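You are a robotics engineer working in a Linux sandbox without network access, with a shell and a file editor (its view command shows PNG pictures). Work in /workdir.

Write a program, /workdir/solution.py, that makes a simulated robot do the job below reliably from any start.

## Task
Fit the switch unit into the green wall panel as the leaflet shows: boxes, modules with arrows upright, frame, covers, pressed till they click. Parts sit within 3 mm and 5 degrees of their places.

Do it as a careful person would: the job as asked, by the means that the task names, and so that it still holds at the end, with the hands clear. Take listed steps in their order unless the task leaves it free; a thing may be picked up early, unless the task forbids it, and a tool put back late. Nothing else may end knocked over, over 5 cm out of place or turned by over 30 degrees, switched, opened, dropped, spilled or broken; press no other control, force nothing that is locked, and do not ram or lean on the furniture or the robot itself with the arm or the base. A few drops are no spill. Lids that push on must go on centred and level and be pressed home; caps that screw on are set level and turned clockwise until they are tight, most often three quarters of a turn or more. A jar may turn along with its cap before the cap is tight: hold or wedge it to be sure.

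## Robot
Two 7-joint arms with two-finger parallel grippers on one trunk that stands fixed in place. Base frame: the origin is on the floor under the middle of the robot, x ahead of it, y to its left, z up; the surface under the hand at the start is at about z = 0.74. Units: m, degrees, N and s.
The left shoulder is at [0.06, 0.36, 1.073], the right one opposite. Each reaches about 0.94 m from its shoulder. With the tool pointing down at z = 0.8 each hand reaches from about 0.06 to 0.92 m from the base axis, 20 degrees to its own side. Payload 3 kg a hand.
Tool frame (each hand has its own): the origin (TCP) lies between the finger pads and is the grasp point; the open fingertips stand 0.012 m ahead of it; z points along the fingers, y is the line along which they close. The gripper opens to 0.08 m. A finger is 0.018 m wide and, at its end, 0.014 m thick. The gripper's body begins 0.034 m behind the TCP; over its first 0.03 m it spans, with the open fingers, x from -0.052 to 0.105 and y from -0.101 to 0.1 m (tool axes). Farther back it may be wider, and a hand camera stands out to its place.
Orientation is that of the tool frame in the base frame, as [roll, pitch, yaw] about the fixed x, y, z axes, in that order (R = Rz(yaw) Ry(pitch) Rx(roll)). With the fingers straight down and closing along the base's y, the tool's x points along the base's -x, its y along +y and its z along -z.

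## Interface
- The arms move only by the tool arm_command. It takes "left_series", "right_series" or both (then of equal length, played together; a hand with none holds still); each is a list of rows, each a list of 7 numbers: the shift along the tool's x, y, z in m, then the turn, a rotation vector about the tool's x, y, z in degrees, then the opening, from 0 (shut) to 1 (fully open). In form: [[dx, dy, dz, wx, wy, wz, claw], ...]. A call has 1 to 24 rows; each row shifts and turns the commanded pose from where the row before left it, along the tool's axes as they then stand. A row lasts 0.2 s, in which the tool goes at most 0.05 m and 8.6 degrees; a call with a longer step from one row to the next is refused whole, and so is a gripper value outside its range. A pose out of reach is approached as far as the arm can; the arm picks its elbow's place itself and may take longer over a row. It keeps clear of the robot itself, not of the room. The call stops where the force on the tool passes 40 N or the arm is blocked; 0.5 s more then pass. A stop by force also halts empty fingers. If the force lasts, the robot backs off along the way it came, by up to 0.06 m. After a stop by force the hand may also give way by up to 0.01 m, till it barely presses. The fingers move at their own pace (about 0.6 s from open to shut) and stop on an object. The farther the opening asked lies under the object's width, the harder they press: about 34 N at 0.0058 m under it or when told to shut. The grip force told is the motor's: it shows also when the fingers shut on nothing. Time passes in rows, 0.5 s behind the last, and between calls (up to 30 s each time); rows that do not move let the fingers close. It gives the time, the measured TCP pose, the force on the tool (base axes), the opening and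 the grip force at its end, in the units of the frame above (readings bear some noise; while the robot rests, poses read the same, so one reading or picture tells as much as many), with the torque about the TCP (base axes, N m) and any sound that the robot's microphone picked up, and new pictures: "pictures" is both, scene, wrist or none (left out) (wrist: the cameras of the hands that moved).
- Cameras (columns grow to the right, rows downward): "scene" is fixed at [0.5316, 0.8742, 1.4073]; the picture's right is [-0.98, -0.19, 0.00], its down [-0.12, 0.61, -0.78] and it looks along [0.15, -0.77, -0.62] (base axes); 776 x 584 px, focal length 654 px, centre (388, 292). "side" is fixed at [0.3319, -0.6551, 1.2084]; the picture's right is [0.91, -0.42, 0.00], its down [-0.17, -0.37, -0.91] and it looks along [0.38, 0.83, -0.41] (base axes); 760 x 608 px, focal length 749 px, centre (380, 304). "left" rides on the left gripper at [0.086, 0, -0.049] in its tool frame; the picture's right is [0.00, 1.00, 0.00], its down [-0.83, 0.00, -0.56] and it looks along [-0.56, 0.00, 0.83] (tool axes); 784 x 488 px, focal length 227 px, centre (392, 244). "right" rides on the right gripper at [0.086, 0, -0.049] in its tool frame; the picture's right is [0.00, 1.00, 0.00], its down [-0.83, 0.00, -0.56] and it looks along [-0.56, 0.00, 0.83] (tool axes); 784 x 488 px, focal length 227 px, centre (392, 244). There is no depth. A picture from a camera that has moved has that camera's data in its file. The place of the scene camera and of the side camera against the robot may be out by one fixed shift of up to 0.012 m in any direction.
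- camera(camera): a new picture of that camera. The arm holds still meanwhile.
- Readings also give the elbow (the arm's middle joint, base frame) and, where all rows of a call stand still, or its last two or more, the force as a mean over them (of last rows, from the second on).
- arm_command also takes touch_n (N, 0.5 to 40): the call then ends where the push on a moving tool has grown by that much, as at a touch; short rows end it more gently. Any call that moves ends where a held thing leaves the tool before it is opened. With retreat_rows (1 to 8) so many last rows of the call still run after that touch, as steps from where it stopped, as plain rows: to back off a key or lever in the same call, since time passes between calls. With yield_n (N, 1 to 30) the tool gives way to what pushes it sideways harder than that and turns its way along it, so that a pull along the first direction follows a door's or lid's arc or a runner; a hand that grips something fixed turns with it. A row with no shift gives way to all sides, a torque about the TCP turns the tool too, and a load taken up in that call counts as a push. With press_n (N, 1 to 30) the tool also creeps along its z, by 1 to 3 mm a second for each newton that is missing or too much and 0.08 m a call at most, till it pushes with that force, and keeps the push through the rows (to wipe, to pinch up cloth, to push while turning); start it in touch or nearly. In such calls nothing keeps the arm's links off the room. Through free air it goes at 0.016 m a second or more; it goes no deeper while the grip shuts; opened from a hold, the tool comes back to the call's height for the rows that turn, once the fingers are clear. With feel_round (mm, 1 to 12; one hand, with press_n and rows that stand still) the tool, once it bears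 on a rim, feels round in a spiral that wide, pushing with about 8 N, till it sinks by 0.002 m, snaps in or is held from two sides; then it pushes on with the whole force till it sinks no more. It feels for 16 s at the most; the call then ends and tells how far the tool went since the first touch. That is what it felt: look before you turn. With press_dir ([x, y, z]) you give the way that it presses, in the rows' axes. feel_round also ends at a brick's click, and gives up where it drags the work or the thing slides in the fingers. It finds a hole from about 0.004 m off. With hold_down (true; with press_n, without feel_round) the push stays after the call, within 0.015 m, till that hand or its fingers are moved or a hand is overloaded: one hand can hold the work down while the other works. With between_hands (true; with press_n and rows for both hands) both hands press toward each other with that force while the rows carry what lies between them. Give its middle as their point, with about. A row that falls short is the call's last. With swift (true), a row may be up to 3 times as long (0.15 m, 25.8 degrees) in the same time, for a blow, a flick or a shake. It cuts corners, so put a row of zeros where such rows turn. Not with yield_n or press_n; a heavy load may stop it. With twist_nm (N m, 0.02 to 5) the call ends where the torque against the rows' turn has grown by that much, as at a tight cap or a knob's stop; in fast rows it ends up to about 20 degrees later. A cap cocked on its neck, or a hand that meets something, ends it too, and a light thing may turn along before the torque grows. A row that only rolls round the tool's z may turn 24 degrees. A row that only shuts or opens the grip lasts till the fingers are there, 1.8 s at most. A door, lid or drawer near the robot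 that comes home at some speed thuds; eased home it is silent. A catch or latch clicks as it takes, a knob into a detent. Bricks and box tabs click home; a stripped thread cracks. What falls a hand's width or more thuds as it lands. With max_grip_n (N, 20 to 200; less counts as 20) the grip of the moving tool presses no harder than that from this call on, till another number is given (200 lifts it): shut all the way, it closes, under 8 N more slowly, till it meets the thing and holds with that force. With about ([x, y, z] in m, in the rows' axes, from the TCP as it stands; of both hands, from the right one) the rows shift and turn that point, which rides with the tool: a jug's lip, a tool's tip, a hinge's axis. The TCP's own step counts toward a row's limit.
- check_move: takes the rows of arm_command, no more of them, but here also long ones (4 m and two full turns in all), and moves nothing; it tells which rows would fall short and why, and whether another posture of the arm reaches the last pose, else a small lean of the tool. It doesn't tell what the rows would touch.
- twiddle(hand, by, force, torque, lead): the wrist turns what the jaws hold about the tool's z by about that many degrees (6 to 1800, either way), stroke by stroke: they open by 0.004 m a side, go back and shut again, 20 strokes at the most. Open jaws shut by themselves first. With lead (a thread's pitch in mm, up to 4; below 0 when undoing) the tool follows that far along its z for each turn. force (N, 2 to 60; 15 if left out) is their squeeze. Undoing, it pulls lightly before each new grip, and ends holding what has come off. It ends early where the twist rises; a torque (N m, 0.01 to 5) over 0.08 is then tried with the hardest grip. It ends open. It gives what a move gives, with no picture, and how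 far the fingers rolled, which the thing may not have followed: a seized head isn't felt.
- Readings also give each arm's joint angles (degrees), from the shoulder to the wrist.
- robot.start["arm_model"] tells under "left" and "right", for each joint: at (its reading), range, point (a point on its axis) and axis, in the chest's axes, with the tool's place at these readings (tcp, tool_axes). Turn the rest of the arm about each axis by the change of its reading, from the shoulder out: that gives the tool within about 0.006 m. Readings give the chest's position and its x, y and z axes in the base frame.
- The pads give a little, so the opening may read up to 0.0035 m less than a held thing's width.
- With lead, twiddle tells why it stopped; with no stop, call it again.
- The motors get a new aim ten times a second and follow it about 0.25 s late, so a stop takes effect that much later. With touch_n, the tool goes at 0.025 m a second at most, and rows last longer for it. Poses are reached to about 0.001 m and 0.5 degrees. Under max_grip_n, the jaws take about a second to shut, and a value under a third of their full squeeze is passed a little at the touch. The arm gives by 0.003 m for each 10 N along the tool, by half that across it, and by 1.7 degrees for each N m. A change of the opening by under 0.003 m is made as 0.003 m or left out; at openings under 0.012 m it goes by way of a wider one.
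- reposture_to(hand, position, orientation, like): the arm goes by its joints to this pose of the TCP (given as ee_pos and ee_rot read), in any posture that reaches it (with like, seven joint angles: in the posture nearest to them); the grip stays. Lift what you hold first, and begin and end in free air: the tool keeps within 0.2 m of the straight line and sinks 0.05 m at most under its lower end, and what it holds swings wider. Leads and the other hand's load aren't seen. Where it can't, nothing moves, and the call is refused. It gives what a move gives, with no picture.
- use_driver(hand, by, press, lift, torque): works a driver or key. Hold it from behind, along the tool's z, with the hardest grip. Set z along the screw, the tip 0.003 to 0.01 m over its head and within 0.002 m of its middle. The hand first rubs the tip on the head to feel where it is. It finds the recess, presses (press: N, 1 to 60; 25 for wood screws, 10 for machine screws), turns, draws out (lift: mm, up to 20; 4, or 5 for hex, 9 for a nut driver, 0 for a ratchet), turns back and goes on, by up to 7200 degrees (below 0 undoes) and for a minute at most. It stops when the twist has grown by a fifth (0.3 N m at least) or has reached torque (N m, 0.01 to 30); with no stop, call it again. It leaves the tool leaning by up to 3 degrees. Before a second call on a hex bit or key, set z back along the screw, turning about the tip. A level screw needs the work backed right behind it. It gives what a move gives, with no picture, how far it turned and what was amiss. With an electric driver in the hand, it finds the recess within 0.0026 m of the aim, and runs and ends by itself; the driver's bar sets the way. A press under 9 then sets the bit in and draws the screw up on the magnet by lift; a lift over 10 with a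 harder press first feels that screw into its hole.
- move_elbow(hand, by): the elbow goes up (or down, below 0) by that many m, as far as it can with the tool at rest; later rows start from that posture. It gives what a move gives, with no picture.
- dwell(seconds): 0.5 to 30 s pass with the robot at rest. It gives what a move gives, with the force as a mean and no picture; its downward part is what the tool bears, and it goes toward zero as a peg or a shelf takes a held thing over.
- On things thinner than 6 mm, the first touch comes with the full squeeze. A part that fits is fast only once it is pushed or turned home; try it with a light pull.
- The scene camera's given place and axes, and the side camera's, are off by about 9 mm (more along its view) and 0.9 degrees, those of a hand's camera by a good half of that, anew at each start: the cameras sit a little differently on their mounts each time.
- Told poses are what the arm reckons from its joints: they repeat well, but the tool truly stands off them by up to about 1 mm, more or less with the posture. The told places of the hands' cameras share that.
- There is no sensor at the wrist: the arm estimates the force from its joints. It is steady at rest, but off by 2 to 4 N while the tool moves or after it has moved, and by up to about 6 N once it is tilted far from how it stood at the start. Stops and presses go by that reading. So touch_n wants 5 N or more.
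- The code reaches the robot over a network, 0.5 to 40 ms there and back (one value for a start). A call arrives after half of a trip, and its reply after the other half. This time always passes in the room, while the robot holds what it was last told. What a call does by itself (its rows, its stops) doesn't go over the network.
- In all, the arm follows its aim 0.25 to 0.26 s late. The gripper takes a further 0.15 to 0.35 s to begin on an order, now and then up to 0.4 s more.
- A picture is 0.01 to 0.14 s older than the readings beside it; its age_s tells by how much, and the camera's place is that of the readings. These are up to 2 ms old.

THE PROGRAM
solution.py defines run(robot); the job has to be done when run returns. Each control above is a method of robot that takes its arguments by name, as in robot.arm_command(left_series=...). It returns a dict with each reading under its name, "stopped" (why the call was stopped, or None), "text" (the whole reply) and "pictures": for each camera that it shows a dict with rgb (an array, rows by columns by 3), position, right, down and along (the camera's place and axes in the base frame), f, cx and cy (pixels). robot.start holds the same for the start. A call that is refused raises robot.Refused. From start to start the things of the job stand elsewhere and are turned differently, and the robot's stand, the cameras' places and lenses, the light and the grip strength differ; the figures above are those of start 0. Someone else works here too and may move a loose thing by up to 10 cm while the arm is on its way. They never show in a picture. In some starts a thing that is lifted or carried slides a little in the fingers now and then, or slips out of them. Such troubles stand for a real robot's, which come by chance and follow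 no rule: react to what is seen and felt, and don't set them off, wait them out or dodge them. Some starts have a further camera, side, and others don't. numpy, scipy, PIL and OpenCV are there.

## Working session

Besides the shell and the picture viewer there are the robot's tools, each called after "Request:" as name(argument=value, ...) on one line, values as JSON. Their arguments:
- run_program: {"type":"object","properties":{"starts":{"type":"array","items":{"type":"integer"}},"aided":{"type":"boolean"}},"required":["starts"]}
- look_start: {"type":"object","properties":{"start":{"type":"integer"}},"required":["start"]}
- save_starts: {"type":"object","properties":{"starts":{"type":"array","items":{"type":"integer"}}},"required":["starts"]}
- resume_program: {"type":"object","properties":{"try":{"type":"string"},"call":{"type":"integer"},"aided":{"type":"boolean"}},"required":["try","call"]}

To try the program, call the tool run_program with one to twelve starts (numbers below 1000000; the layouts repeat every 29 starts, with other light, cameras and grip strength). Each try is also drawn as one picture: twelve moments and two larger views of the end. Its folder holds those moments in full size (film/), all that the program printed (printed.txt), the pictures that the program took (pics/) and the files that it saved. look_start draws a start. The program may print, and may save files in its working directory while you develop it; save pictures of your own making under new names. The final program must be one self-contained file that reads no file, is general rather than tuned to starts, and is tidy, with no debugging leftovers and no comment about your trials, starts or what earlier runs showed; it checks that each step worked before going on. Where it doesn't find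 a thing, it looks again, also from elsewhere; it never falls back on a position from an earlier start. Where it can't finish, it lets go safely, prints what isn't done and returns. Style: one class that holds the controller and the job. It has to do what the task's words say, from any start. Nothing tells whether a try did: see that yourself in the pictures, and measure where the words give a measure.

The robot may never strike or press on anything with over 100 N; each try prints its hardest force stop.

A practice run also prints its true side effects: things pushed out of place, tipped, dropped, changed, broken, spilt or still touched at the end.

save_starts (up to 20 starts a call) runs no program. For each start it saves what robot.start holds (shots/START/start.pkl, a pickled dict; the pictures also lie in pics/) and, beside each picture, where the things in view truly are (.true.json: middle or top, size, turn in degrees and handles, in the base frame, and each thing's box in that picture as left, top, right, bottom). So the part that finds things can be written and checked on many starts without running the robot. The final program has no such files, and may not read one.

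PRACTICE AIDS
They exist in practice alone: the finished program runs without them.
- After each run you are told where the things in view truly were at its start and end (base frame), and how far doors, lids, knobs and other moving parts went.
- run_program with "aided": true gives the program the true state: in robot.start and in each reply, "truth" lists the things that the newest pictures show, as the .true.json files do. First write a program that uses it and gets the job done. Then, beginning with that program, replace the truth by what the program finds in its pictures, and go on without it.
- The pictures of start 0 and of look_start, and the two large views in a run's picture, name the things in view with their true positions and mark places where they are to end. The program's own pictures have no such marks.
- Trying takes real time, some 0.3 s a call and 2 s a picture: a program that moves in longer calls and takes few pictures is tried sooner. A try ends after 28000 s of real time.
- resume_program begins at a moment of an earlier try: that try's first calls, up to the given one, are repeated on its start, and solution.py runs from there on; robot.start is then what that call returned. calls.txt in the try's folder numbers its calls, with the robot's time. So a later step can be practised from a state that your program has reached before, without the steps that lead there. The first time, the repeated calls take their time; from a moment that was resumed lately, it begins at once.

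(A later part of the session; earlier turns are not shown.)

Request:
run_program(starts=[4049,4050,4051,4052,4053,4054,4055,4056,4057,4058,4059,4060])

```text
start 4049: the program ran to its end; ended at 463 s after 256 calls; force stops 0; side effects: none; picture: runs/056_start4049/film.png
truly, at the start (base frame, m): grey triple frame middle [0.75, 0.0, 0.764], turned -90.0 degrees; orange cavity box middle [0.575, 0.217, 0.775], turned -90.0 degrees; orange cavity box middle [0.575, 0.32, 0.775], turned -90.0 degrees; orange cavity box middle [0.68, 0.217, 0.775], turned -90.0 degrees; black switch module middle [0.563, -0.341, 0.772], turned 156.0 degrees; rocker cover middle [0.74, 0.305, 0.761], turned 141.0 degrees; blue dimmer module middle [0.812, -0.225, 0.768], turned 105.0 degrees; knob cover middle [0.705, -0.324, 0.764], turned 87.0 degrees; red socket module middle [0.541, -0.207, 0.772], turned 163.0 degrees; socket cover middle [0.795, 0.218, 0.761], turned 16.0 degrees; green wall panel middle [0.6, 0.0, 0.784], turned -90.0 degrees; switch kit board middle [0.66, 0.0, 0.75], turned -90.0 degrees
truly, at the end (base frame, m): grey triple frame middle [0.602, 0.0, 0.824], turned -90.0 degrees; orange cavity box middle [0.602, 0.071, 0.794], turned -97.0 degrees; orange cavity box middle [0.602, 0.0, 0.794], turned -120.0 degrees; orange cavity box middle [0.602, -0.071, 0.794], turned -125.0 degrees; black switch module middle [0.602, 0.071, 0.811], turned -90.0 degrees; rocker cover middle [0.602, 0.071, 0.83], turned -89.0 degrees; blue dimmer module middle [0.602, 0.0, 0.811], turned -90.0 degrees; knob cover middle [0.602, 0.0, 0.834], turned 89.0 degrees; red socket module middle [0.602, -0.071, 0.811], turned -90.0 degrees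; socket cover middle [0.602, -0.071, 0.831], turned -90.0 degrees
Trying again: the left hand was stopped: stopped in row 4 (left hand): the held thing left the tool; the commanded pose is now the measured one.

start 4050: the program ran to its end; ended at 472 s after 286 calls; force stops 0; side effects: none; picture: runs/056_start4050/film.png
truly, at the start (base frame, m): grey triple frame middle [0.7, 0.1, 0.764], turned -90.0 degrees; orange cavity box middle [0.525, 0.317, 0.775], turned -90.0 degrees; orange cavity box middle [0.525, 0.42, 0.775], turned -90.0 degrees; orange cavity box middle [0.63, 0.317, 0.775], turned -90.0 degrees; black switch module middle [0.486, -0.209, 0.772], turned -167.0 degrees; rocker cover middle [0.753, 0.358, 0.76], turned -140.0 degrees; blue dimmer module middle [0.689, -0.104, 0.772], turned 142.0 degrees; knob cover middle [0.724, -0.237, 0.764], turned 11.0 degrees; red socket module middle [0.525, -0.117, 0.772], turned -90.0 degrees; socket cover middle [0.715, 0.27, 0.761], turned -90.0 degrees; green wall panel middle [0.55, 0.1, 0.784], turned -90.0 degrees; switch kit board middle [0.61, 0.1, 0.75], turned -90.0 degrees
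truly, at the end (base frame, m): grey triple frame middle [0.549, 0.101, 0.824], turned -90.0 degrees; orange cavity box middle [0.55, 0.029, 0.794], turned -123.0 degrees; orange cavity box middle [0.549, 0.1, 0.794], turned -125.0 degrees; orange cavity box middle [0.549, 0.171, 0.794], turned -95.0 degrees; black switch module middle [0.549, 0.171, 0.811], turned -90.0 degrees; rocker cover middle [0.549, 0.171, 0.83], turned -90.0 degrees; blue dimmer module middle [0.549, 0.1, 0.811], turned -90.0 degrees; knob cover middle [0.549, 0.1, 0.834], turned 0.0 degrees; red socket module middle [0.55, 0.029, 0.811], turned -89.0 degrees; socket cover middle [0.55, 0.029, 0.831], turned -90.0 degrees
truly, parts that move: white mailer left front ear turns from 90 (shut) to 0 (open) degrees: -0 at the start, -0 to -0 on the way, -0 at the end; white mailer front wall turns from 90 (shut) to 0 (open) degrees: 0 at the start, 0 to 0 on the way, 0 at the end; white mailer right front ear turns from 90 (shut) to 0 (open) degrees: -0 at the start, -0 to -0 on the way, -0 at the end

start 4051: the program ran to its end; ended at 457 s after 266 calls; force stops 0; side effects: none; picture: runs/056_start4051/film.png
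truly, at the start (base frame, m): grey triple frame middle [0.75, 0.1, 0.764], turned -90.0 degrees; orange cavity box middle [0.575, 0.317, 0.775], turned -90.0 degrees; orange cavity box middle [0.692, 0.419, 0.775], turned -173.0 degrees; orange cavity box middle [0.68, 0.317, 0.775], turned -90.0 degrees; black switch module middle [0.555, -0.249, 0.772], turned -58.0 degrees; rocker cover middle [0.809, 0.398, 0.758], turned 3.0 degrees; blue dimmer module middle [0.724, -0.081, 0.772], turned 148.0 degrees; knob cover middle [0.764, -0.225, 0.764], turned 16.0 degrees; red socket module middle [0.496, -0.132, 0.766], turned 7.0 degrees; socket cover middle [0.786, 0.281, 0.761], turned 118.0 degrees; green wall panel middle [0.6, 0.1, 0.784], turned -90.0 degrees; switch kit board middle [0.66, 0.1, 0.75], turned -90.0 degrees
truly, at the end (base frame, m): grey triple frame middle [0.601, 0.099, 0.824], turned -90.0 degrees; orange cavity box middle [0.6, 0.029, 0.794], turned -117.0 degrees; orange cavity box middle [0.601, 0.171, 0.794], turned 155.0 degrees; orange cavity box middle [0.601, 0.1, 0.794], turned -117.0 degrees; black switch module middle [0.601, 0.171, 0.811], turned -90.0 degrees; rocker cover middle [0.601, 0.171, 0.83], turned -91.0 degrees; blue dimmer module middle [0.601, 0.1, 0.811], turned -90.0 degrees; knob cover middle [0.601, 0.1, 0.834], turned 90.0 degrees; red socket module middle [0.6, 0.029, 0.811], turned -90.0 degrees; socket cover middle [0.6, 0.029, 0.831], turned 89.0 degrees

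start 4052: the program ran to its end; ended at 518 s after 325 calls; force stops 0; side effects: none; picture: runs/056_start4052/film.png
truly, at the start (base frame, m): grey triple frame middle [0.85, 0.0, 0.764], turned -90.0 degrees; orange cavity box middle [0.675, 0.217, 0.775], turned -90.0 degrees; orange cavity box middle [0.675, 0.32, 0.775], turned -90.0 degrees; orange cavity box middle [0.78, 0.217, 0.775], turned -90.0 degrees; black switch module middle [0.583, -0.168, 0.76], turned -74.0 degrees; rocker cover middle [0.825, 0.326, 0.761], turned 41.0 degrees; blue dimmer module middle [0.831, -0.175, 0.772], turned 36.0 degrees; knob cover middle [0.697, -0.221, 0.764], turned 114.0 degrees; red socket module middle [0.604, -0.341, 0.767], turned 99.0 degrees; socket cover middle [0.858, 0.219, 0.761], turned 87.0 degrees; green wall panel middle [0.7, 0.0, 0.784], turned -90.0 degrees; switch kit board middle [0.76, 0.0, 0.75], turned -90.0 degrees
truly, at the end (base frame, m): grey triple frame middle [0.7, -0.001, 0.824], turned -90.0 degrees; orange cavity box middle [0.7, 0.07, 0.794], turned -92.0 degrees; orange cavity box middle [0.7, -0.001, 0.794], turned -118.0 degrees; orange cavity box middle [0.7, -0.072, 0.794], turned -120.0 degrees; black switch module middle [0.7, 0.07, 0.811], turned -90.0 degrees; rocker cover middle [0.7, 0.07, 0.83], turned -91.0 degrees; blue dimmer module middle [0.7, -0.001, 0.811], turned -90.0 degrees; knob cover middle [0.7, -0.001, 0.834], turned 90.0 degrees; red socket module middle [0.7, -0.072, 0.811], turned -90.0 degrees; socket cover middle [0.7, -0.072, 0.831], turned 90.0 degrees

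start 4053: the program ran to its end; ended at 489 s after 306 calls; force stops 0; side effects: none; picture: runs/056_start4053/film.png
truly, at the start (base frame, m): grey triple frame middle [0.8, 0.05, 0.764], turned -90.0 degrees; orange cavity box middle [0.602, 0.258, 0.775], turned 81.0 degrees; orange cavity box middle [0.638, 0.356, 0.775], turned -106.0 degrees; orange cavity box middle [0.73, 0.267, 0.775], turned -90.0 degrees; black switch module middle [0.529, -0.093, 0.76], turned 90.0 degrees; rocker cover middle [0.774, 0.367, 0.761], turned 52.0 degrees; blue dimmer module middle [0.814, -0.128, 0.772], turned -144.0 degrees; knob cover middle [0.709, -0.273, 0.764], turned 77.0 degrees; red socket module middle [0.625, -0.167, 0.772], turned -90.0 degrees; socket cover middle [0.831, 0.263, 0.761], turned 143.0 degrees; green wall panel middle [0.65, 0.05, 0.784], turned -90.0 degrees; switch kit board middle [0.71, 0.05, 0.75], turned -90.0 degrees
truly, at the end (base frame, m): grey triple frame middle [0.651, 0.05, 0.824], turned -90.0 degrees; orange cavity box middle [0.651, -0.021, 0.794], turned 46.0 degrees; orange cavity box middle [0.651, 0.121, 0.794], turned -138.0 degrees; orange cavity box middle [0.651, 0.05, 0.794], turned -101.0 degrees; black switch module middle [0.651, 0.121, 0.811], turned -91.0 degrees; rocker cover middle [0.651, 0.121, 0.83], turned -91.0 degrees; blue dimmer module middle [0.651, 0.05, 0.811], turned -90.0 degrees; knob cover middle [0.651, 0.05, 0.834], turned 88.0 degrees; red socket module middle [0.651, -0.021, 0.811], turned -90.0 degrees; socket cover middle [0.651, -0.021, 0.831], turned 90.0 degrees

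start 4054: the program ran to its end; ended at 477 s after 280 calls; force stops 0; side effects: none; picture: runs/056_start4054/film.png
truly, at the start (base frame, m): grey triple frame middle [0.7, 0.05, 0.764], turned -90.0 degrees; orange cavity box middle [0.525, 0.267, 0.775], turned -90.0 degrees; orange cavity box middle [0.525, 0.37, 0.775], turned -90.0 degrees; orange cavity box middle [0.63, 0.267, 0.775], turned -90.0 degrees; black switch module middle [0.439, -0.291, 0.76], turned 112.0 degrees; rocker cover middle [0.74, 0.322, 0.761], turned -16.0 degrees; blue dimmer module middle [0.736, -0.17, 0.772], turned -65.0 degrees; knob cover middle [0.687, -0.278, 0.764], turned -131.0 degrees; red socket module middle [0.428, -0.116, 0.76], turned 164.0 degrees; socket cover middle [0.715, 0.22, 0.761], turned -90.0 degrees; green wall panel middle [0.55, 0.05, 0.784], turned -90.0 degrees; switch kit board middle [0.61, 0.05, 0.75], turned -90.0 degrees
truly, at the end (base frame, m): grey triple frame middle [0.55, 0.05, 0.824], turned -90.0 degrees; orange cavity box middle [0.55, -0.021, 0.794], turned -125.0 degrees; orange cavity box middle [0.55, 0.121, 0.794], turned -115.0 degrees; orange cavity box middle [0.55, 0.05, 0.794], turned -121.0 degrees; black switch module middle [0.55, 0.121, 0.811], turned -90.0 degrees; rocker cover middle [0.55, 0.121, 0.83], turned -90.0 degrees; blue dimmer module middle [0.55, 0.05, 0.811], turned -90.0 degrees; knob cover middle [0.55, 0.05, 0.834], turned -89.0 degrees; red socket module middle [0.55, -0.021, 0.811], turned -90.0 degrees; socket cover middle [0.55, -0.021, 0.831], turned -90.0 degrees
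truly, parts that move: white mailer tuck flap turns from 90 (shut) to 0 (open) degrees: -0 at the start, -0 to -0 on the way, -0 at the end

start 4055: the program ran to its end; ended at 465 s after 278 calls; force stops 0; side effects: none; picture: runs/056_start4055/film.png
truly, at the start (base frame, m): grey triple frame middle [0.7, 0.1, 0.764], turned -90.0 degrees; orange cavity box middle [0.525, 0.317, 0.775], turned -90.0 degrees; orange cavity box middle [0.525, 0.42, 0.775], turned -90.0 degrees; orange cavity box middle [0.659, 0.301, 0.775], turned 0.0 degrees; black switch module middle [0.431, -0.23, 0.76], turned -140.0 degrees; rocker cover middle [0.745, 0.415, 0.761], turned 89.0 degrees; blue dimmer module middle [0.694, -0.072, 0.772], turned 16.0 degrees; knob cover middle [0.663, -0.22, 0.764], turned 145.0 degrees; red socket module middle [0.525, -0.117, 0.772], turned -90.0 degrees; socket cover middle [0.762, 0.27, 0.759], turned 105.0 degrees; green wall panel middle [0.55, 0.1, 0.784], turned -90.0 degrees; switch kit board middle [0.61, 0.1, 0.75], turned -90.0 degrees
truly, at the end (base frame, m): grey triple frame middle [0.551, 0.1, 0.824], turned -90.0 degrees; orange cavity box middle [0.551, 0.029, 0.794], turned -115.0 degrees; orange cavity box middle [0.551, 0.171, 0.794], turned -121.0 degrees; orange cavity box middle [0.551, 0.1, 0.794], turned -25.0 degrees; black switch module middle [0.551, 0.171, 0.811], turned -90.0 degrees; rocker cover middle [0.551, 0.171, 0.83], turned -90.0 degrees; blue dimmer module middle [0.551, 0.1, 0.811], turned -90.0 degrees; knob cover middle [0.551, 0.1, 0.834], turned -179.0 degrees; red socket module middle [0.551, 0.029, 0.811], turned -90.0 degrees; socket cover middle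 [0.551, 0.029, 0.831], turned 89.0 degrees

start 4056: the program ran to its end; ended at 468 s after 276 calls; force stops 0; side effects: none; picture: runs/056_start4056/film.png
truly, at the start (base frame, m): grey triple frame middle [0.8, 0.15, 0.764], turned -90.0 degrees; orange cavity box middle [0.625, 0.367, 0.775], turned -90.0 degrees; orange cavity box middle [0.741, 0.467, 0.775], turned -3.0 degrees; orange cavity box middle [0.73, 0.367, 0.775], turned -90.0 degrees; black switch module middle [0.62, -0.185, 0.772], turned -156.0 degrees; rocker cover middle [0.866, 0.448, 0.757], turned 100.0 degrees; blue dimmer module middle [0.825, -0.086, 0.772], turned 86.0 degrees; knob cover middle [0.716, -0.212, 0.764], turned 60.0 degrees; red socket module middle [0.541, -0.045, 0.76], turned 177.0 degrees; socket cover middle [0.831, 0.321, 0.761], turned 127.0 degrees; green wall panel middle [0.65, 0.15, 0.784], turned -90.0 degrees; switch kit board middle [0.71, 0.15, 0.75], turned -90.0 degrees
truly, at the end (base frame, m): grey triple frame middle [0.652, 0.151, 0.824], turned -90.0 degrees; orange cavity box middle [0.652, 0.08, 0.794], turned -122.0 degrees; orange cavity box middle [0.652, 0.151, 0.794], turned -37.0 degrees; orange cavity box middle [0.652, 0.222, 0.794], turned -95.0 degrees; black switch module middle [0.652, 0.222, 0.811], turned -90.0 degrees; rocker cover middle [0.652, 0.222, 0.83], turned -90.0 degrees; blue dimmer module middle [0.652, 0.151, 0.811], turned -90.0 degrees; knob cover middle [0.652, 0.151, 0.834], turned 89.0 degrees; red socket module middle [0.652, 0.08, 0.811], turned -90.0 degrees; socket cover middle [0.652, 0.08, 0.831], turned 90.0 degrees

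start 4057: the program ran to its end; ended at 475 s after 280 calls; force stops 0; side effects: none; picture: runs/056_start4057/film.png
truly, at the start (base frame, m): grey triple frame middle [0.75, 0.05, 0.764], turned -90.0 degrees; orange cavity box middle [0.575, 0.267, 0.775], turned -90.0 degrees; orange cavity box middle [0.575, 0.37, 0.775], turned -90.0 degrees; orange cavity box middle [0.68, 0.267, 0.775], turned -90.0 degrees; black switch module middle [0.477, -0.278, 0.76], turned -95.0 degrees; rocker cover middle [0.774, 0.352, 0.761], turned 162.0 degrees; blue dimmer module middle [0.73, -0.161, 0.772], turned 2.0 degrees; knob cover middle [0.762, -0.285, 0.764], turned 41.0 degrees; red socket module middle [0.527, -0.175, 0.772], turned -98.0 degrees; socket cover middle [0.778, 0.259, 0.761], turned -160.0 degrees; green wall panel middle [0.6, 0.05, 0.784], turned -90.0 degrees; switch kit board middle [0.66, 0.05, 0.75], turned -90.0 degrees
truly, at the end (base frame, m): grey triple frame middle [0.601, 0.05, 0.824], turned -90.0 degrees; orange cavity box middle [0.6, -0.021, 0.794], turned -120.0 degrees; orange cavity box middle [0.6, 0.05, 0.794], turned -124.0 degrees; orange cavity box middle [0.6, 0.121, 0.794], turned -121.0 degrees; black switch module middle [0.6, 0.121, 0.811], turned -91.0 degrees; rocker cover middle [0.6, 0.121, 0.83], turned -91.0 degrees; blue dimmer module middle [0.6, 0.05, 0.811], turned -90.0 degrees; knob cover middle [0.6, 0.05, 0.834], turned 90.0 degrees; red socket module middle [0.6, -0.021, 0.811], turned -90.0 degrees; socket cover middle [0.6, -0.021, 0.831], turned 90.0 degrees

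start 4058: the program ran to its end; ended at 490 s after 283 calls; force stops 0; side effects: none; picture: runs/056_start4058/film.png
truly, at the start (base frame, m): grey triple frame middle [0.8, 0.05, 0.764], turned -90.0 degrees; orange cavity box middle [0.603, 0.319, 0.775], turned -76.0 degrees; orange cavity box middle [0.847, 0.363, 0.775], turned -84.0 degrees; orange cavity box middle [0.73, 0.267, 0.775], turned -90.0 degrees; black switch module middle [0.555, -0.284, 0.767], turned 137.0 degrees; rocker cover middle [0.753, 0.37, 0.761], turned -170.0 degrees; blue dimmer module middle [0.747, -0.167, 0.772], turned -120.0 degrees; knob cover middle [0.802, -0.287, 0.764], turned 23.0 degrees; red socket module middle [0.557, -0.166, 0.768], turned -81.0 degrees; socket cover middle [0.857, 0.237, 0.76], turned -136.0 degrees; green wall panel middle [0.65, 0.05, 0.784], turned -90.0 degrees; switch kit board middle [0.71, 0.05, 0.75], turned -90.0 degrees
truly, at the end (base frame, m): grey triple frame middle [0.652, 0.05, 0.824], turned -90.0 degrees; orange cavity box middle [0.652, 0.121, 0.794], turned -82.0 degrees; orange cavity box middle [0.652, -0.021, 0.794], turned -109.0 degrees; orange cavity box middle [0.652, 0.05, 0.794], turned -124.0 degrees; black switch module middle [0.652, 0.121, 0.811], turned -90.0 degrees; rocker cover middle [0.652, 0.121, 0.83], turned -91.0 degrees; blue dimmer module middle [0.652, 0.05, 0.811], turned -90.0 degrees; knob cover middle [0.652, 0.05, 0.834], turned 90.0 degrees; red socket module middle [0.652, -0.021, 0.811], turned -90.0 degrees; socket cover middle [0.652, -0.021, 0.831], turned -90.0 degrees

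start 4059: the program ran to its end; ended at 480 s after 291 calls; force stops 0; side effects: none; picture: runs/056_start4059/film.png
truly, at the start (base frame, m): grey triple frame middle [0.75, 0.0, 0.764], turned -90.0 degrees; orange cavity box middle [0.575, 0.217, 0.775], turned -90.0 degrees; orange cavity box middle [0.779, 0.291, 0.775], turned 29.0 degrees; orange cavity box middle [0.68, 0.217, 0.775], turned -90.0 degrees; black switch module middle [0.575, -0.32, 0.772], turned -90.0 degrees; rocker cover middle [0.619, 0.309, 0.761], turned -1.0 degrees; blue dimmer module middle [0.68, -0.217, 0.772], turned -90.0 degrees; knob cover middle [0.676, -0.364, 0.764], turned 16.0 degrees; red socket module middle [0.482, -0.302, 0.76], turned 12.0 degrees; socket cover middle [0.806, 0.19, 0.76], turned 30.0 degrees; green wall panel middle [0.6, 0.0, 0.784], turned -90.0 degrees; switch kit board middle [0.66, 0.0, 0.75], turned -90.0 degrees; switch unit leaflet middle [0.984, -0.055, 0.873], turned -91.0 degrees
truly, at the end (base frame, m): grey triple frame middle [0.6, 0.0, 0.824], turned -90.0 degrees; orange cavity box middle [0.6, -0.071, 0.794], turned -114.0 degrees; orange cavity box middle [0.6, 0.0, 0.794], turned 4.0 degrees; orange cavity box middle [0.6, 0.071, 0.794], turned -117.0 degrees; black switch module middle [0.6, 0.071, 0.811], turned -90.0 degrees; rocker cover middle [0.6, 0.071, 0.83], turned -91.0 degrees; blue dimmer module middle [0.6, 0.0, 0.811], turned -90.0 degrees; knob cover middle [0.6, 0.0, 0.834], turned 89.0 degrees; red socket module middle [0.6, -0.071, 0.811], turned -90.0 degrees; socket cover middle [0.6, -0.071, 0.831], turned 90.0 degrees

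start 4060: the program ran to its end; ended at 492 s after 276 calls; force stops 0; side effects: none; picture: runs/056_start4060/film.png
truly, at the start (base frame, m): grey triple frame middle [0.8, 0.15, 0.764], turned -90.0 degrees; orange cavity box middle [0.625, 0.367, 0.775], turned -90.0 degrees; orange cavity box middle [0.625, 0.47, 0.775], turned -90.0 degrees; orange cavity box middle [0.73, 0.367, 0.775], turned -90.0 degrees; black switch module middle [0.609, -0.202, 0.772], turned -23.0 degrees; rocker cover middle [0.714, 0.467, 0.761], turned 44.0 degrees; blue dimmer module middle [0.822, -0.08, 0.772], turned -157.0 degrees; knob cover middle [0.815, -0.207, 0.764], turned 23.0 degrees; red socket module middle [0.586, -0.067, 0.772], turned 38.0 degrees; socket cover middle [0.815, 0.32, 0.761], turned -90.0 degrees; green wall panel middle [0.65, 0.15, 0.784], turned -90.0 degrees; switch kit board middle [0.71, 0.15, 0.75], turned -90.0 degrees
truly, at the end (base frame, m): grey triple frame middle [0.651, 0.15, 0.824], turned -90.0 degrees; orange cavity box middle [0.65, 0.221, 0.794], turned -97.0 degrees; orange cavity box middle [0.65, 0.15, 0.794], turned -119.0 degrees; orange cavity box middle [0.65, 0.079, 0.794], turned -126.0 degrees; black switch module middle [0.65, 0.221, 0.811], turned -91.0 degrees; rocker cover middle [0.65, 0.221, 0.83], turned -90.0 degrees; blue dimmer module middle [0.65, 0.15, 0.811], turned -90.0 degrees; knob cover middle [0.65, 0.15, 0.834], turned 91.0 degrees; red socket module middle [0.65, 0.079, 0.811], turned -90.0 degrees; socket cover middle [0.65, 0.079, 0.831], turned -91.0 degrees
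truly, parts that move: white mailer tuck flap turns from 90 (shut) to 0 (open) degrees: -0 at the start, -0 to -0 on the way, -0 at the end
```

```bash
cd /workdir && for d in runs/056_*; do echo "== $d: $(cat $d/printed.txt | tr '\n' '|' | cut -c1-400)"; echo "   clicks: $(grep -ci click $d/calls.txt)"; done; head -c 1500 runs/056_start4049/calls.txt
```

```text
== runs/056_start4049: Trying again: the left hand was stopped: stopped in row 4 (left hand): the held thing left the tool; the commanded pose is now the measured one.|
   clicks: 0
== runs/056_start4050: 
   clicks: 0
== runs/056_start4051: 
   clicks: 0
== runs/056_start4052: 
   clicks: 0
== runs/056_start4053: 
   clicks: 0
== runs/056_start4054: 
   clicks: 0
== runs/056_start4055: 
   clicks: 0
== runs/056_start4056: 
   clicks: 0
== runs/056_start4057: 
   clicks: 0
== runs/056_start4058: 
   clicks: 0
== runs/056_start4059: 
   clicks: 0
== runs/056_start4060: 
   clicks: 0
1 1.0 s arm_command
2 4.4 s arm_command
3 6.7 s arm_command
4 8.7 s arm_command
5 11.1 s arm_command
6 14.6 s arm_command
7 17.4 s arm_command
8 25.9 s arm_command
9 31.4 s arm_command
10 32.4 s arm_command
11 60.3 s arm_command
12 66.2 s arm_command
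13 67.4 s arm_command
14 70.7 s arm_command
15 72.7 s arm_command
16 75.1 s arm_command
17 78.6 s arm_command
18 81.4 s arm_command
19 89.8 s arm_command
20 95.1 s arm_command
21 96.1 s arm_command
22 125.0 s arm_command
23 126.3 s arm_command
24 128.1 s arm_command
25 129.4 s arm_command
26 130.3 s arm_command
27 133.5 s arm_command
28 135.2 s arm_command
29 136.1 s arm_command
30 136.8 s arm_command
31 137.5 s arm_command
32 138.3 s arm_command
33 139.8 s arm_command
34 141.1 s arm_command
35 142.5 s arm_command
36 144.0 s arm_command
37 145.3 s arm_command
38 146.5 s arm_command
39 147.2 s arm_command
40 147.9 s arm_command
41 148.7 s arm_command
42 149.4 s arm_command
43 150.2 s arm_command
44 151.7 s arm_command
45 153.8 s arm_command
46 156.0 s arm_command
47 157.3 s arm_command
48 159.1 s arm_command
49 160.9 s arm_command
50 161.8 s arm_command
51 164.0 s arm_command
52 165.6 s arm_command
53 166.5 s arm_command
54 167.2 s arm_command
55 168.0 s arm_command
56 168.7 s arm_command
57 170.3 s arm_command
58 171.4 s arm_command
59 172.7 s arm_command
60 174.2 s arm_command
61 175.6 s arm_command
62 176.8 s arm_command
63 177.5 s arm_command
64 178.3 s arm_command
65 179.0 s arm_command
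66 179.7 s arm_command
67 181.3 s arm_c
```

```bash
cd /workdir && sed -n 260,700p solution.py
```

```text
# Where the frame lies on its rests, the fingers can reach right through it for a firmer hold.
RAISED_FRAME = Record(**{**vars(SHAPES["frame"]), "width": 26.8, "tip": -14.5, "gapes": (36, 33), "stops": (23,)})

# The leaflet's steps: each part with the place of its hole along the panel.
STEPS = [("box", 0.0), ("box", PITCH), ("box", -PITCH),
         ("dimmer module", 0.0), ("switch module", PITCH), ("socket module", -PITCH),
         ("frame", 0.0),
         ("socket cover", -PITCH), ("rocker cover", PITCH), ("knob cover", 0.0)]


# ---------------------------------------------------------------- the robot

HANDS = ("left", "right")
OTHER = {"left": "right", "right": "left"}
SIDE = {"left": 1.0, "right": -1.0}
TABLE = 740.0               # about the table's height, till the panel has been measured
UP = np.array([0.0, 0.0, 1.0])
DOWN = turn(y=180)                                            # fingers down, closing along y
CAMERA = shift(86, 0, -49) @ turn(y=-34.2) @ turn(z=90)       # a hand's camera as drawn, in the tool's frame
FINGERTIP = 12.0
WRIST = (207.0, 88.0)       # from the TCP to the wrist's middle: back along the tool, then across it
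ARM = 719.0                 # the longest stretch from the shoulder to the wrist
ROLL = (-209.0, 119.0)      # range of the last joint
BODY = np.vstack([grid(np.linspace(-32, 32, 5), np.linspace(-102, 102, 15), [-34]),
                  grid([-34, 0, 34], [-102, -70, 70, 102], [-60, -95]),
                  grid([-52, 52], [-40, 0, 40], [-50, -95, -140, -200]),
                  grid([0], [-55, 55], [-140, -200]),
                  grid([62, 85, 108], [-24, 0, 24], [-34, -75])])

PARK = (390.0, 430.0, 1100.0)
MEETING = (440.0, 0.0, 950.0)     # where one hand passes a part to the other


def stance(yaw=0.0, lean=0.0):
    """A hand that points down, turned about the vertical and leaned so that its camera rises."""
    return turn(z=yaw) @ DOWN @ turn(y=lean)


def meeting(hand, yaw, tilt, distance):
    """A hand on its own side of the meeting place, tilted from pointing down toward the other."""
    return shift(*MEETING) @ shift(y=SIDE[hand] * distance) @ turn(x=-SIDE[hand] * tilt) @ stance(SIDE[hand] * yaw)


def lowest_edge(lean):
    """The middle of the fingertips' lowest edge in the frame of a leaning tool, as a pose."""
    return shift(-9 * np.sign(lean), 0, FINGERTIP)


def fingers(opening):
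    rows = [grid([-9, 0, 9], side * (opening / 2 + np.array(offsets)), zs) for side in (1, -1)
            for offsets, zs in (([0, 7, 14], [12, 3]), ([2, 20], [-8]), ([2, 28], [-22]))]
    return np.vstack(rows)


# Spreads (x, y, z, then turns) that a fit allows about its first guess.
FREE = (30, 30, 30, 30, 30, 30)
# How many pixels each round of a fit looks for an edge, when it starts from near and from farther off.
REACHES = ((3, 2, 2, 1.5), (6, 4, 3, 2, 2, 1.5), (13, 9, 6, 4, 3, 2, 1.5))
CELL = 3.0                  # of a picture laid flat
PRESS = 33.0                # N: the hardest push on a part that has to click


class Trouble(Exception):
    """A step did not go as it should."""


class Fitter:
    """Controls both arms and does the job."""

    def __init__(self, robot):
        self.robot, self.reply, self.troubles = robot, robot.start, (Trouble, robot.Refused)
        self.aim = {hand: self.tool(hand) for hand in HANDS}      # the commanded poses
        self.claw = {hand: 80.0 for hand in HANDS}
        self.mount = {hand: CAMERA for hand in HANDS}
        self.parked = {hand: False for hand in HANDS}
        self.table, self.wood = TABLE, {}
        self.view = self.panel = self.leaflet = self.held = None
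        self.loose, self.fitted, self.todo = [], [], list(STEPS)
        self.upset = set()                                        # families of which a part may have tipped over
        self.tried, self.hand, self.clicks, self.popped = Counter(), "left", 0, False

    # ------------------------------------------------------------ readings and moves

    def tool(self, hand):
        pose = shift(*1000 * np.array(self.reply[hand + "_ee_pos"]))
        pose[:3, :3] = Rotation.from_euler("xyz", self.reply[hand + "_ee_rot"], degrees=True).as_matrix()
        return pose

    def opening(self, hand):
        return 1000 * self.reply[hand + "_opening"]

    def force(self, hand):
        return np.array(self.reply[hand + "_force"])

    def shoulder(self, hand):
        offset = np.array([60, 360 * SIDE[hand], 0])
        return 1000 * np.array(self.robot.start["chest position"]) + offset

    def bearing(self, hand, pose):
        x, y = (pose[:3, 3] - self.shoulder(hand))[:2]
        return np.degrees(np.arctan2(y, x))

    def roll(self, hand, pose):
        """About where the last joint stands at a pose."""
        middle = np.mean(ROLL)
        return wrap(SIDE[hand] * (heading(pose) - self.bearing(hand, pose)) - middle) + middle

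    def slack(self, hand, pose):
        """How far a pose lies within the arm's stretch and the last joint's range."""
        wrist = pose[:3, 3] - WRIST[0] * pose[:3, 2] - self.shoulder(hand)
        along = wrist @ pose[:3, 2]
        across = norm(wrist - along * pose[:3, 2])
        roll = self.roll(hand, pose)
        return min(ARM - np.hypot(along, across - WRIST[1]), roll - ROLL[0] - 8, ROLL[1] - 8 - roll)

    def path(self, hand, start, goal, step=40.0):
        """Poses a row apart on the straight way to a goal, yawing the way that the last joint allows."""
        yaws = [self.bearing(hand, pose) + SIDE[hand] * self.roll(hand, pose) for pose in (start, goal)]
        yaw = yaws[1] - yaws[0] if max(abs(start[2, 1]), abs(goal[2, 1])) < 0.6 else 0.0
        tilt = untwist(inv(start) @ turn(z=-yaw) @ goal)[3:]
        way = goal[:3, 3] - start[:3, 3]
        count = int(max(norm(way) / step, (abs(yaw) + norm(tilt)) / 8)) + 1
        poses = []
        for share in np.arange(1, count + 1) / count:
            poses.append(turn(z=share * yaw) @ start @ turn(*share * tilt))
            poses[-1][:3, 3] = start[:3, 3] + share * way
        return poses

    def send(self, hand, poses, look=False, **options):
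        """Run through poses; returns why the arm was stopped, or None."""
        poses = list(poses) + [poses[-1]] * look
        while poses:
            part, poses, start = poses[:24], poses[24:], self.aim[hand]
            steps = [untwist(inv(a) @ b) for a, b in zip([start, *part], part)]
            rows = [[*(step[:3] / 1000).tolist(), *step[3:].tolist(), self.claw[hand] / 80] for step in steps]
            pictures = {"pictures": "wrist"} if look and not poses else {}
            self.reply = self.robot.arm_command(**{hand + "_series": rows}, **options, **pictures)
            self.aim[hand] = part[-1]
            heard = self.reply["text"].partition("heard")[2].split("\n")[0]
            self.clicks += heard.count("snap") + heard.count("click") - heard.count("pop")
            self.popped |= "pop" in heard
            if self.reply["stopped"]:
                self.aim[hand] = self.tool(hand)
                return self.reply["stopped"]
        if look:
            self.keep_view(hand, self.reply["pictures"][hand])
        return None

    def move(self, hand, *goals, step=40.0, look=False, **options):
        """Go through free air by way of the goals."""
        poses = [self.aim[hand]]
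        for goal in goals:
            if goal is goals[-1] or not np.allclose(goal, poses[-1]):
                poses += self.path(hand, poses[-1], goal, step)
        stopped = self.send(hand, poses[1:], look, **options)
        if stopped:
            raise Trouble(f"the {hand} hand was stopped: {stopped}")
        miss = untwist(inv(self.aim[hand]) @ self.tool(hand))
        if norm(miss[:3]) > 6 or norm(miss[3:]) > 3:
            if norm(self.force(hand)) < 8:
                self.aim[hand] = self.tool(hand)
            raise Trouble(f"the {hand} hand fell short of its goal")
        self.aim[hand] = self.aim[hand] @ twist(miss / 2)

    def swing(self, hand, yaw, tilt, distance):
        """Go by the joints to a pose at the meeting place, with the elbow high and the forearm rolled by the tilt."""
        pose = meeting(hand, yaw, tilt, distance)
        joints = [0, 10, 15, 145, 1.15 * tilt, 65, yaw - 0.8 * tilt]
        angles = Rotation.from_matrix(pose[:3, :3]).as_euler("xyz", degrees=True)
        self.reply = self.robot.reposture_to(hand=hand, position=(pose[:3, 3] / 1000).tolist(),
                                             orientation=angles.tolist(), like=joints)
        self.aim[hand], self.parked[hand] = self.tool(hand), False
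        if self.reply["stopped"]:
            raise Trouble(f"the {hand} hand was stopped: {self.reply['stopped']}")

    def toward(self, hand, goal):
        """The command that brings the tool from where it reads to a goal close by."""
        return self.aim[hand] @ inv(self.tool(hand)) @ goal

    def settle(self, hand, goal):
        """Bring the tool exactly to a goal close by, going by its readings."""
        self.move(hand, self.toward(hand, goal), step=4)
        for _ in range(3):
            miss = untwist(inv(self.tool(hand)) @ goal)
            if norm(miss[:3]) > 0.4 or norm(miss[3:]) > 0.35:
                self.move(hand, self.aim[hand] @ twist(0.6 * miss))

    def feel(self, hand, goal):
        """Go slowly to a goal, or till the hand touches something; returns how far from the goal it ends."""
        self.send(hand, self.path(hand, self.aim[hand], self.toward(hand, goal), 5), touch_n=6)
        return norm(self.tool(hand)[:3, 3] - goal[:3, 3])

    def push(self, hand, limit):
        """Press down by small steps, giving way sideways, till something clicks or the force reaches the limit."""
        for _ in range(24):
            force = self.force(hand)
            if self.clicks > 0 or norm(force) > limit:
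                return
            aside = 0.12 * force[:2] * (norm(force[:2]) > 5)
            if self.send(hand, [shift(*aside, -np.clip((limit - force[2]) / 6, 1, 2.5)) @ self.aim[hand]]):
                return

    def rise(self, hand, height, look=False):
        self.move(hand, shift(z=self.tool(hand)[2, 3] - self.aim[hand][2, 3] + height) @ self.aim[hand], step=15, look=look)

    def grip(self, hand, width):
        if width != self.claw[hand]:
            self.claw[hand] = width
            self.send(hand, [self.aim[hand]] * 2)

    def look(self, hand):
        if self.send(hand, [self.aim[hand]], look=True):
            raise Trouble(f"the {hand} hand could not hold still")
        return self.view

    # ------------------------------------------------------------ pictures

    def keep_view(self, hand, picture):
        """Store a hand's picture with the pose it was taken from and its colours relative to the wood."""
        rgb = np.asarray(picture["rgb"], np.float32)
        logs = np.log(cv2.GaussianBlur(rgb, (0, 0), 0.7) + 4)
        tone = np.dstack([logs[..., 0] - logs[..., 1], logs[..., 2] - logs[..., 1], logs[..., 1]])
        some = tone[::4, ::4].reshape(-1, 3)
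        warm = some[(abs(some[:, 0] - 0.22) < 0.16) & (abs(some[:, 1] + 0.42) < 0.2) & (some[:, 2] > 4)]
        if len(warm) > 2000 or hand not in self.wood:
            self.wood[hand] = np.median(warm, axis=0) if len(warm) else np.array([0.21, -0.38, 4.9])
        self.view = Record(hand=hand, tool=self.tool(hand), opening=self.opening(hand), held=self.held,
                           image=np.log(rgb + 40), tone=(tone - self.wood[hand]).astype(np.float32), maps=None,
                           f=picture["f"], centre=np.array([picture["cx"], picture["cy"]]) - 0.5)
        return self.view

    def eye(self, view):
        return view.tool @ self.mount[view.hand]

    def project(self, view, points):
        """Pixels of points in the base frame, and whether each lies in the picture."""
        local = apply(inv(self.eye(view)), points)
        pixels = local[..., :2] / np.maximum(local[..., 2:], 1.0) * view.f + view.centre
        inside = (local[..., 2] > 15) & ((pixels > 4) & (pixels < np.array(view.image.shape[1::-1]) - 5)).all(-1)
        return pixels, inside

    @staticmethod
    def sample(image, pixels, method=cv2.INTER_LINEAR):
        flat = pixels.reshape(-1, 2).clip(-9, 9999).astype(np.float32)
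        block = np.resize(flat, (len(flat) // 1000 + 1, 1000, 2))
        values = cv2.remap(image, block, None, method, borderMode=cv2.BORDER_REPLICATE)
        return values.reshape(-1, image.shape[2])[:len(flat)].reshape(*pixels.shape[:-1], image.shape[2])

    def tones(self, view, points):
        """Redness, blueness and brightness (logarithms, against the wood) at points in the base frame."""
        return np.moveaxis(self.sample(view.tone, self.project(view, points)[0]), -1, 0)

    @staticmethod
    def in_hand(view):
        """The solids of the hand that a picture shows, in the base frame."""
        solids = [cuboid((-40, -110, -110), (34, 110, -33))]
        for side in (1, -1):
            for inner, outer, back, front in ((-1, 15, -14, 13.5), (1, 29, -40, -6)):
                ys = sorted(side * (view.opening / 2 + offset) for offset in (inner, outer))
                solids.append(cuboid((-11, ys[0], back), (11.5, ys[1], front)))
        return move_solids(view.tool, solids)

    def seen(self, view, points, solids=()):
        return self.project(view, points)[1] & ~hidden(points, self.eye(view)[:3, 3], [*solids, *self.in_hand(view)])

    def visible_edges(self, view, model, pose, others):
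        solids = [*move_solids(pose, model.solids), *others]
        return model.edges[self.seen(view, apply(pose, model.edges[:, :3]), solids)]

    def normals(self, view, edges, poses):
        """Pixels of edge samples, the picture's direction across each edge, and whether they are in view."""
        pixels, inside = self.project(view, apply(poses, edges[:, :3]))
        along = self.project(view, apply(poses, edges[:, :3] + 0.1 * edges[:, 3:]))[0] - pixels
        along /= norm(along, axis=-1, keepdims=True) + 1e-9
        return pixels, along[..., ::-1] * (1, -1), inside

    def trace(self, view, edges, pose, reach):
        """For each edge sample: its normal, the signed way in pixels to the picture's edge, and that edge's weight."""
        pixels, normal, inside = self.normals(view, edges, pose)
        steps = np.arange(-reach - 1, reach + 1.1, 0.5)
        line = pixels[:, None] + steps[:, None] * normal[:, None]
        beside = normal[:, None, ::-1] * (0.8, -0.8)
        profile = self.sample(view.image, np.array([line - beside, line, line + beside]), cv2.INTER_CUBIC).mean(0)
        change = np.exp(profile[:, 3:]) - np.exp(profile[:, :-3])
        change /= np.exp(profile).mean((1, 2))[:, None, None]
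        grey = change.mean(-1, keepdims=True)
        slope, steps = norm(grey + 2 * (change - grey), axis=-1), steps[:-3] + 0.75
        before, here, after = slope[:, :-2], slope[:, 1:-1], slope[:, 2:]
        merit = ((here >= before) & (here > after)) * np.sqrt(here) * np.exp(-(steps[1:-1] / reach) ** 2)
        rows, best = np.arange(len(edges)), merit.argmax(1)
        a, b, c = before[rows, best], here[rows, best], after[rows, best]
        way = steps[1:-1][best] + 0.25 * np.clip((a - c) / np.minimum(a - 2 * b + c, -1e-6), -2, 2)
        return normal, way, (merit[rows, best] > 0) * inside * np.clip((b - 0.04) / 0.12, 0, 1)

    def rates(self, view, pose, points, normal):
        """How many pixels each sample moves across its edge per unit twist of the pose that carries it."""
        to_eye = inv(self.eye(view)) @ pose
        local = apply(to_eye, points)
        push = np.c_[normal, -(normal * local[:, :2]).sum(1) / local[:, 2]] * view.f / local[:, 2:]
        own = push @ to_eye[:3, :3]
        return np.c_[own, np.radians(np.cross(points, own))], -np.c_[push, np.radians(np.cross(local, push))]

    def fit(self, views, model, pose, spread=FREE, reaches=(5, 4, 3, 2, 2, 1.5), others=(), calibrate=False):
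        """Draw a model's edges onto those of the pictures; optionally adjust the camera's mount as well."""
        hand, first = views[0].hand, pose
        stiffness = 1 / np.r_[spread, [20, 20, 20, 3, 3, 3] if calibrate else [1e-6] * 6] ** 2
        for number, reach in enumerate(reaches):
            if number % 3 == 0:
                shown = [self.visible_edges(view, model, pose, others) for view in views]
            rows, ways, weights = [np.zeros((0, 12))], [np.zeros(0)], [np.zeros(0)]
            for view, edges in zip(views, shown):
                if len(edges):
                    normal, way, weight = self.trace(view, edges, pose, reach)
                    rows.append(np.hstack(self.rates(view, pose, edges[:, :3], normal)))
                    ways.append(way)
                    weights.append(weight)
            rows, ways, weights = np.vstack(rows), np.concatenate(ways), np.concatenate(weights)
            offset, step = np.r_[untwist(inv(first) @ pose), untwist(inv(CAMERA) @ self.mount[hand])], np.zeros(12)
            offset[6:] *= calibrate
            for scale in (1.0, 0.4, 0.25):
                trusted = rows.T * weights / (1 + ((ways - rows @ step) / (scale * reach)) ** 2)
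                step = np.linalg.solve(trusted @ rows + np.diag(stiffness), trusted @ ways - stiffness * offset)
            pose = pose @ twist(step[:6])
            if calibrate:
                self.mount[hand] = self.mount[hand] @ twist(step[6:])
        return pose

    def match(self, view, model, pose, others=()):
        """The share of a model's visible edges that the picture shows where they should be."""
        edges = self.visible_edges(view, model, pose, others)
        if len(edges) < min(0.2 * len(model.edges), 70):
            return 0.0
        _, way, weight = self.trace(view, edges, pose, 2)
        depth = apply(inv(self.eye(view)) @ pose, edges[:, :3])[:, 2]
        return float(np.mean(weight * np.exp(-(way / np.maximum(0.9, 0.45 * view.f / depth)) ** 2)))

    def lock_on(self, view, model, guess, spread, others=()):
        """The best of the fits that start near to and far from a guess, as its match and its pose."""
        poses = [self.fit([view], model, guess, spread, reaches, others) for reaches in REACHES]
        return best_of((self.match(view, model, pose, others), pose) for pose in poses)

    def maps(self, view):
        """A picture's edge directions (as doubled angles), and the patches that have each family's colours."""
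        if view.maps is None:
            grey = view.image.mean(-1, keepdims=True)
            image = cv2.GaussianBlur(grey + 2 * (view.image - grey), (0, 0), 0.8)
            dx, dy = cv2.Sobel(image, -1, 1, 0, scale=1 / 8), cv2.Sobel(image, -1, 0, 1, scale=1 / 8)
            xx, xy, yy = (dx * dx).sum(-1), (dx * dy).sum(-1), (dy * dy).sum(-1)
            view.maps = {"edges": cv2.GaussianBlur(np.dstack([xx - yy, 2 * xy]) / (xx + yy + 0.004)[..., None], (0, 0), 1.3)}
            red, blue, light = np.moveaxis(view.tone, -1, 0)
            green = (red < -0.2) & (blue < 0.2) & (blue > -0.1) & (light > -0.5)
            azure, scarlet = blue - red > 0.85, (red > 0.3) & (blue > -0.15) | (red > -0.03) & (blue > 0.15)
            plain = (red < -0.03) & (blue > 0.09) & (blue - red > 0.17) & ~green & ~azure
            masks = {"panel": green, "box": red > 0.3, "module": plain | azure | scarlet, "frame": plain, "cover": plain,
                     "leaflet": (red < 0) & (blue > 0.08)}
            for family, mask in masks.items():
                view.maps[family] = cv2.GaussianBlur(mask.astype(np.float32), (0, 0), 0.8)[..., None]
        return view.maps

    def fill(self, view, model, poses, others=()):
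        """For poses close together: the share of a part's colour on its face, and just outside it (bar the fitted frame)."""
        middle = poses[len(poses) // 2]
        points, eye = apply(middle, model.field), self.eye(view)[:3, 3]
        shown = self.seen(view, points, others)
        alike = move_solids(self.frame().pose, [cuboid((-41, -112, -9), (41, 112, 5))]) if self.frame() else []
        outside = ~hidden(1.6 * points - 0.6 * eye, eye, move_solids(middle, model.solids) + alike)[shown]
        within = gaps(model.field[shown] - (0, 0, 0.5), model.solids) < 0
        values = self.sample(self.maps(view)[model.family], self.project(view, apply(poses, model.field[shown]))[0])[..., 0]
        return values @ within / max(within.sum(), 1), values @ outside / max(outside.sum(), 1)

    def search(self, view, model, guesses, offsets, others=()):
        """The likeliest of some guessed poses, each tried at many offsets."""
        best = (-np.inf, guesses[0])
        for guess in guesses:
            edges = self.visible_edges(view, model, guess, others)
            if len(edges):
                poses = np.repeat(guess[None], len(offsets), axis=0)
                poses[:, :3, 3] += offsets @ guess[:3, :3].T
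                pixels, normal, inside = self.normals(view, edges[::len(edges) // 60 + 1], poses)
                doubled = np.stack([normal[..., 0] ** 2 - normal[..., 1] ** 2, 2 * normal[..., 0] * normal[..., 1]], -1)
                contrast = ((self.sample(self.maps(view)["edges"], pixels) * doubled).sum(-1) * inside).mean(-1)
                within, outside = self.fill(view, model, poses, others)
                merit = contrast + within - 0.5 * outside
                best = best_of([best, (merit.max(), poses[merit.argmax()])])
        return best[1]

    def score(self, view, model, pose, others=()):
        within, outside = self.fill(view, model, pose[None], others)
        return self.match(view, model, pose, others) * min(within[0] / 0.8, 1) ** 2 * (1 - 0.6 * outside[0])

    # ------------------------------------------------------------ finding things

    def plan_view(self, view, family, z):
        """A family's colour mask laid flat on the level z around the camera, with the point of each cell."""
        x, y, height = self.eye(view)[:3, 3]
        radius = 1.7 * max(height - z, 30)
        span = np.arange(-radius, radius, CELL)
        points = np.dstack([*np.meshgrid(x + span, y + span, indexing="ij"), np.full((len(span),) * 2, z)])
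        shown = self.seen(view, points.reshape(-1, 3)).reshape(points.shape[:2])
        shown &= norm(points[..., :2] - (x, y), axis=-1) < radius
        return points, self.sample(self.maps(view)[family], self.project(view, points)[0])[..., 0] * shown

    def blobs(self, view, family):
        """Points on the sight lines to patches that have the colour and size of a family of parts."""
        points, mask = self.plan_view(view, family, self.table + 35)
        _, labels, facts, _ = cv2.connectedComponentsWithStats((mask < 0.5).astype(np.uint8))
        mask[facts[labels, cv2.CC_STAT_AREA] < (60 / CELL) ** 2] = 1      # windows and print count as part of a patch
        inner, outer = (cv2.GaussianBlur(mask, (0, 0), SHAPES[family].half[0] / CELL * share) for share in (0.6, 1.4))
        response = inner - outer
        peaks = (response == cv2.dilate(response, np.ones((9, 9)))) & (response > 0.1)
        return points[peaks][np.argsort(-response[peaks])]

    def fit_blob(self, view, kind, point):
        """The best pose of a kind of part near a sight line, and its score: first lying flat, then tilted."""
        models = [SHAPES[name] for name, _ in STEPS[-3:]] if kind == "cover" else [SHAPES[kind]]
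        family, spins = SHAPES[kind].family, range(0, SHAPES[kind].period, 10)
        offsets = grid(range(-16, 17, 4), range(-80, 81, 5) if family == "frame" else range(-16, 17, 4), [0])
        floors, slopes = [self.table + 12 + 8 * (family == "frame"), self.table], [self.table + 8]
        eye, top = self.eye(view)[:3, 3], self.panel.pose[2, 3]
        if clearance((eye + (point - eye) * (top - eye[2]) / (point[2] - eye[2]))[None], self.solids_of(self.panel)) < 30:
            floors += [top + models[0].seat + models[0].low + 3, top + 4]
            slopes += [top + models[0].seat + models[0].low + 9]
        directions = [] if kind in TIPPED else np.radians(range(0, 360, 60))
        tilts = [(0, 14), (0, -14), (0, 28)] if kind == "frame" else [(19 * np.cos(t), 19 * np.sin(t)) for t in directions]
        best = (0.0, None)
        for tilt, floor in [*product([(0, 0)], floors), *product(tilts, slopes)]:
            if best[0] > 0.76 or any(tilt) and best[0] < 0.25:
                break
            middle = eye + (point - eye) * (floor - 0.8 * models[0].low - eye[2]) / (point[2] - eye[2])
            guesses = [shift(*middle[:2], floor - models[0].low) @ turn(*tilt) @ turn(z=spin) for spin in spins]
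            rough = self.search(view, SHAPES[kind], guesses, offsets)
            for model in models:
                guesses = [rough @ turn(z=spin) for spin in (-5, -2.5, 0, 2.5, 5)]
                pose = self.search(view, model, guesses, grid(range(-6, 7, 2), range(-6, 7, 2), [0]))
                spread = (10, 10, 5, 12, 12, 20) if any(tilt) else (10, 10, 2, 1, 1, 20)
                pose = self.fit([view], model, pose, spread, (4, 3, 2))
                pose = self.fit([view], model, pose, (10, 10, 10, 12, 12, 20), (3, 2, 1.5))
                best = best_of([best, (self.score(view, model, pose), pose)])
        return best

    def identify(self, view, kind, pose):
```

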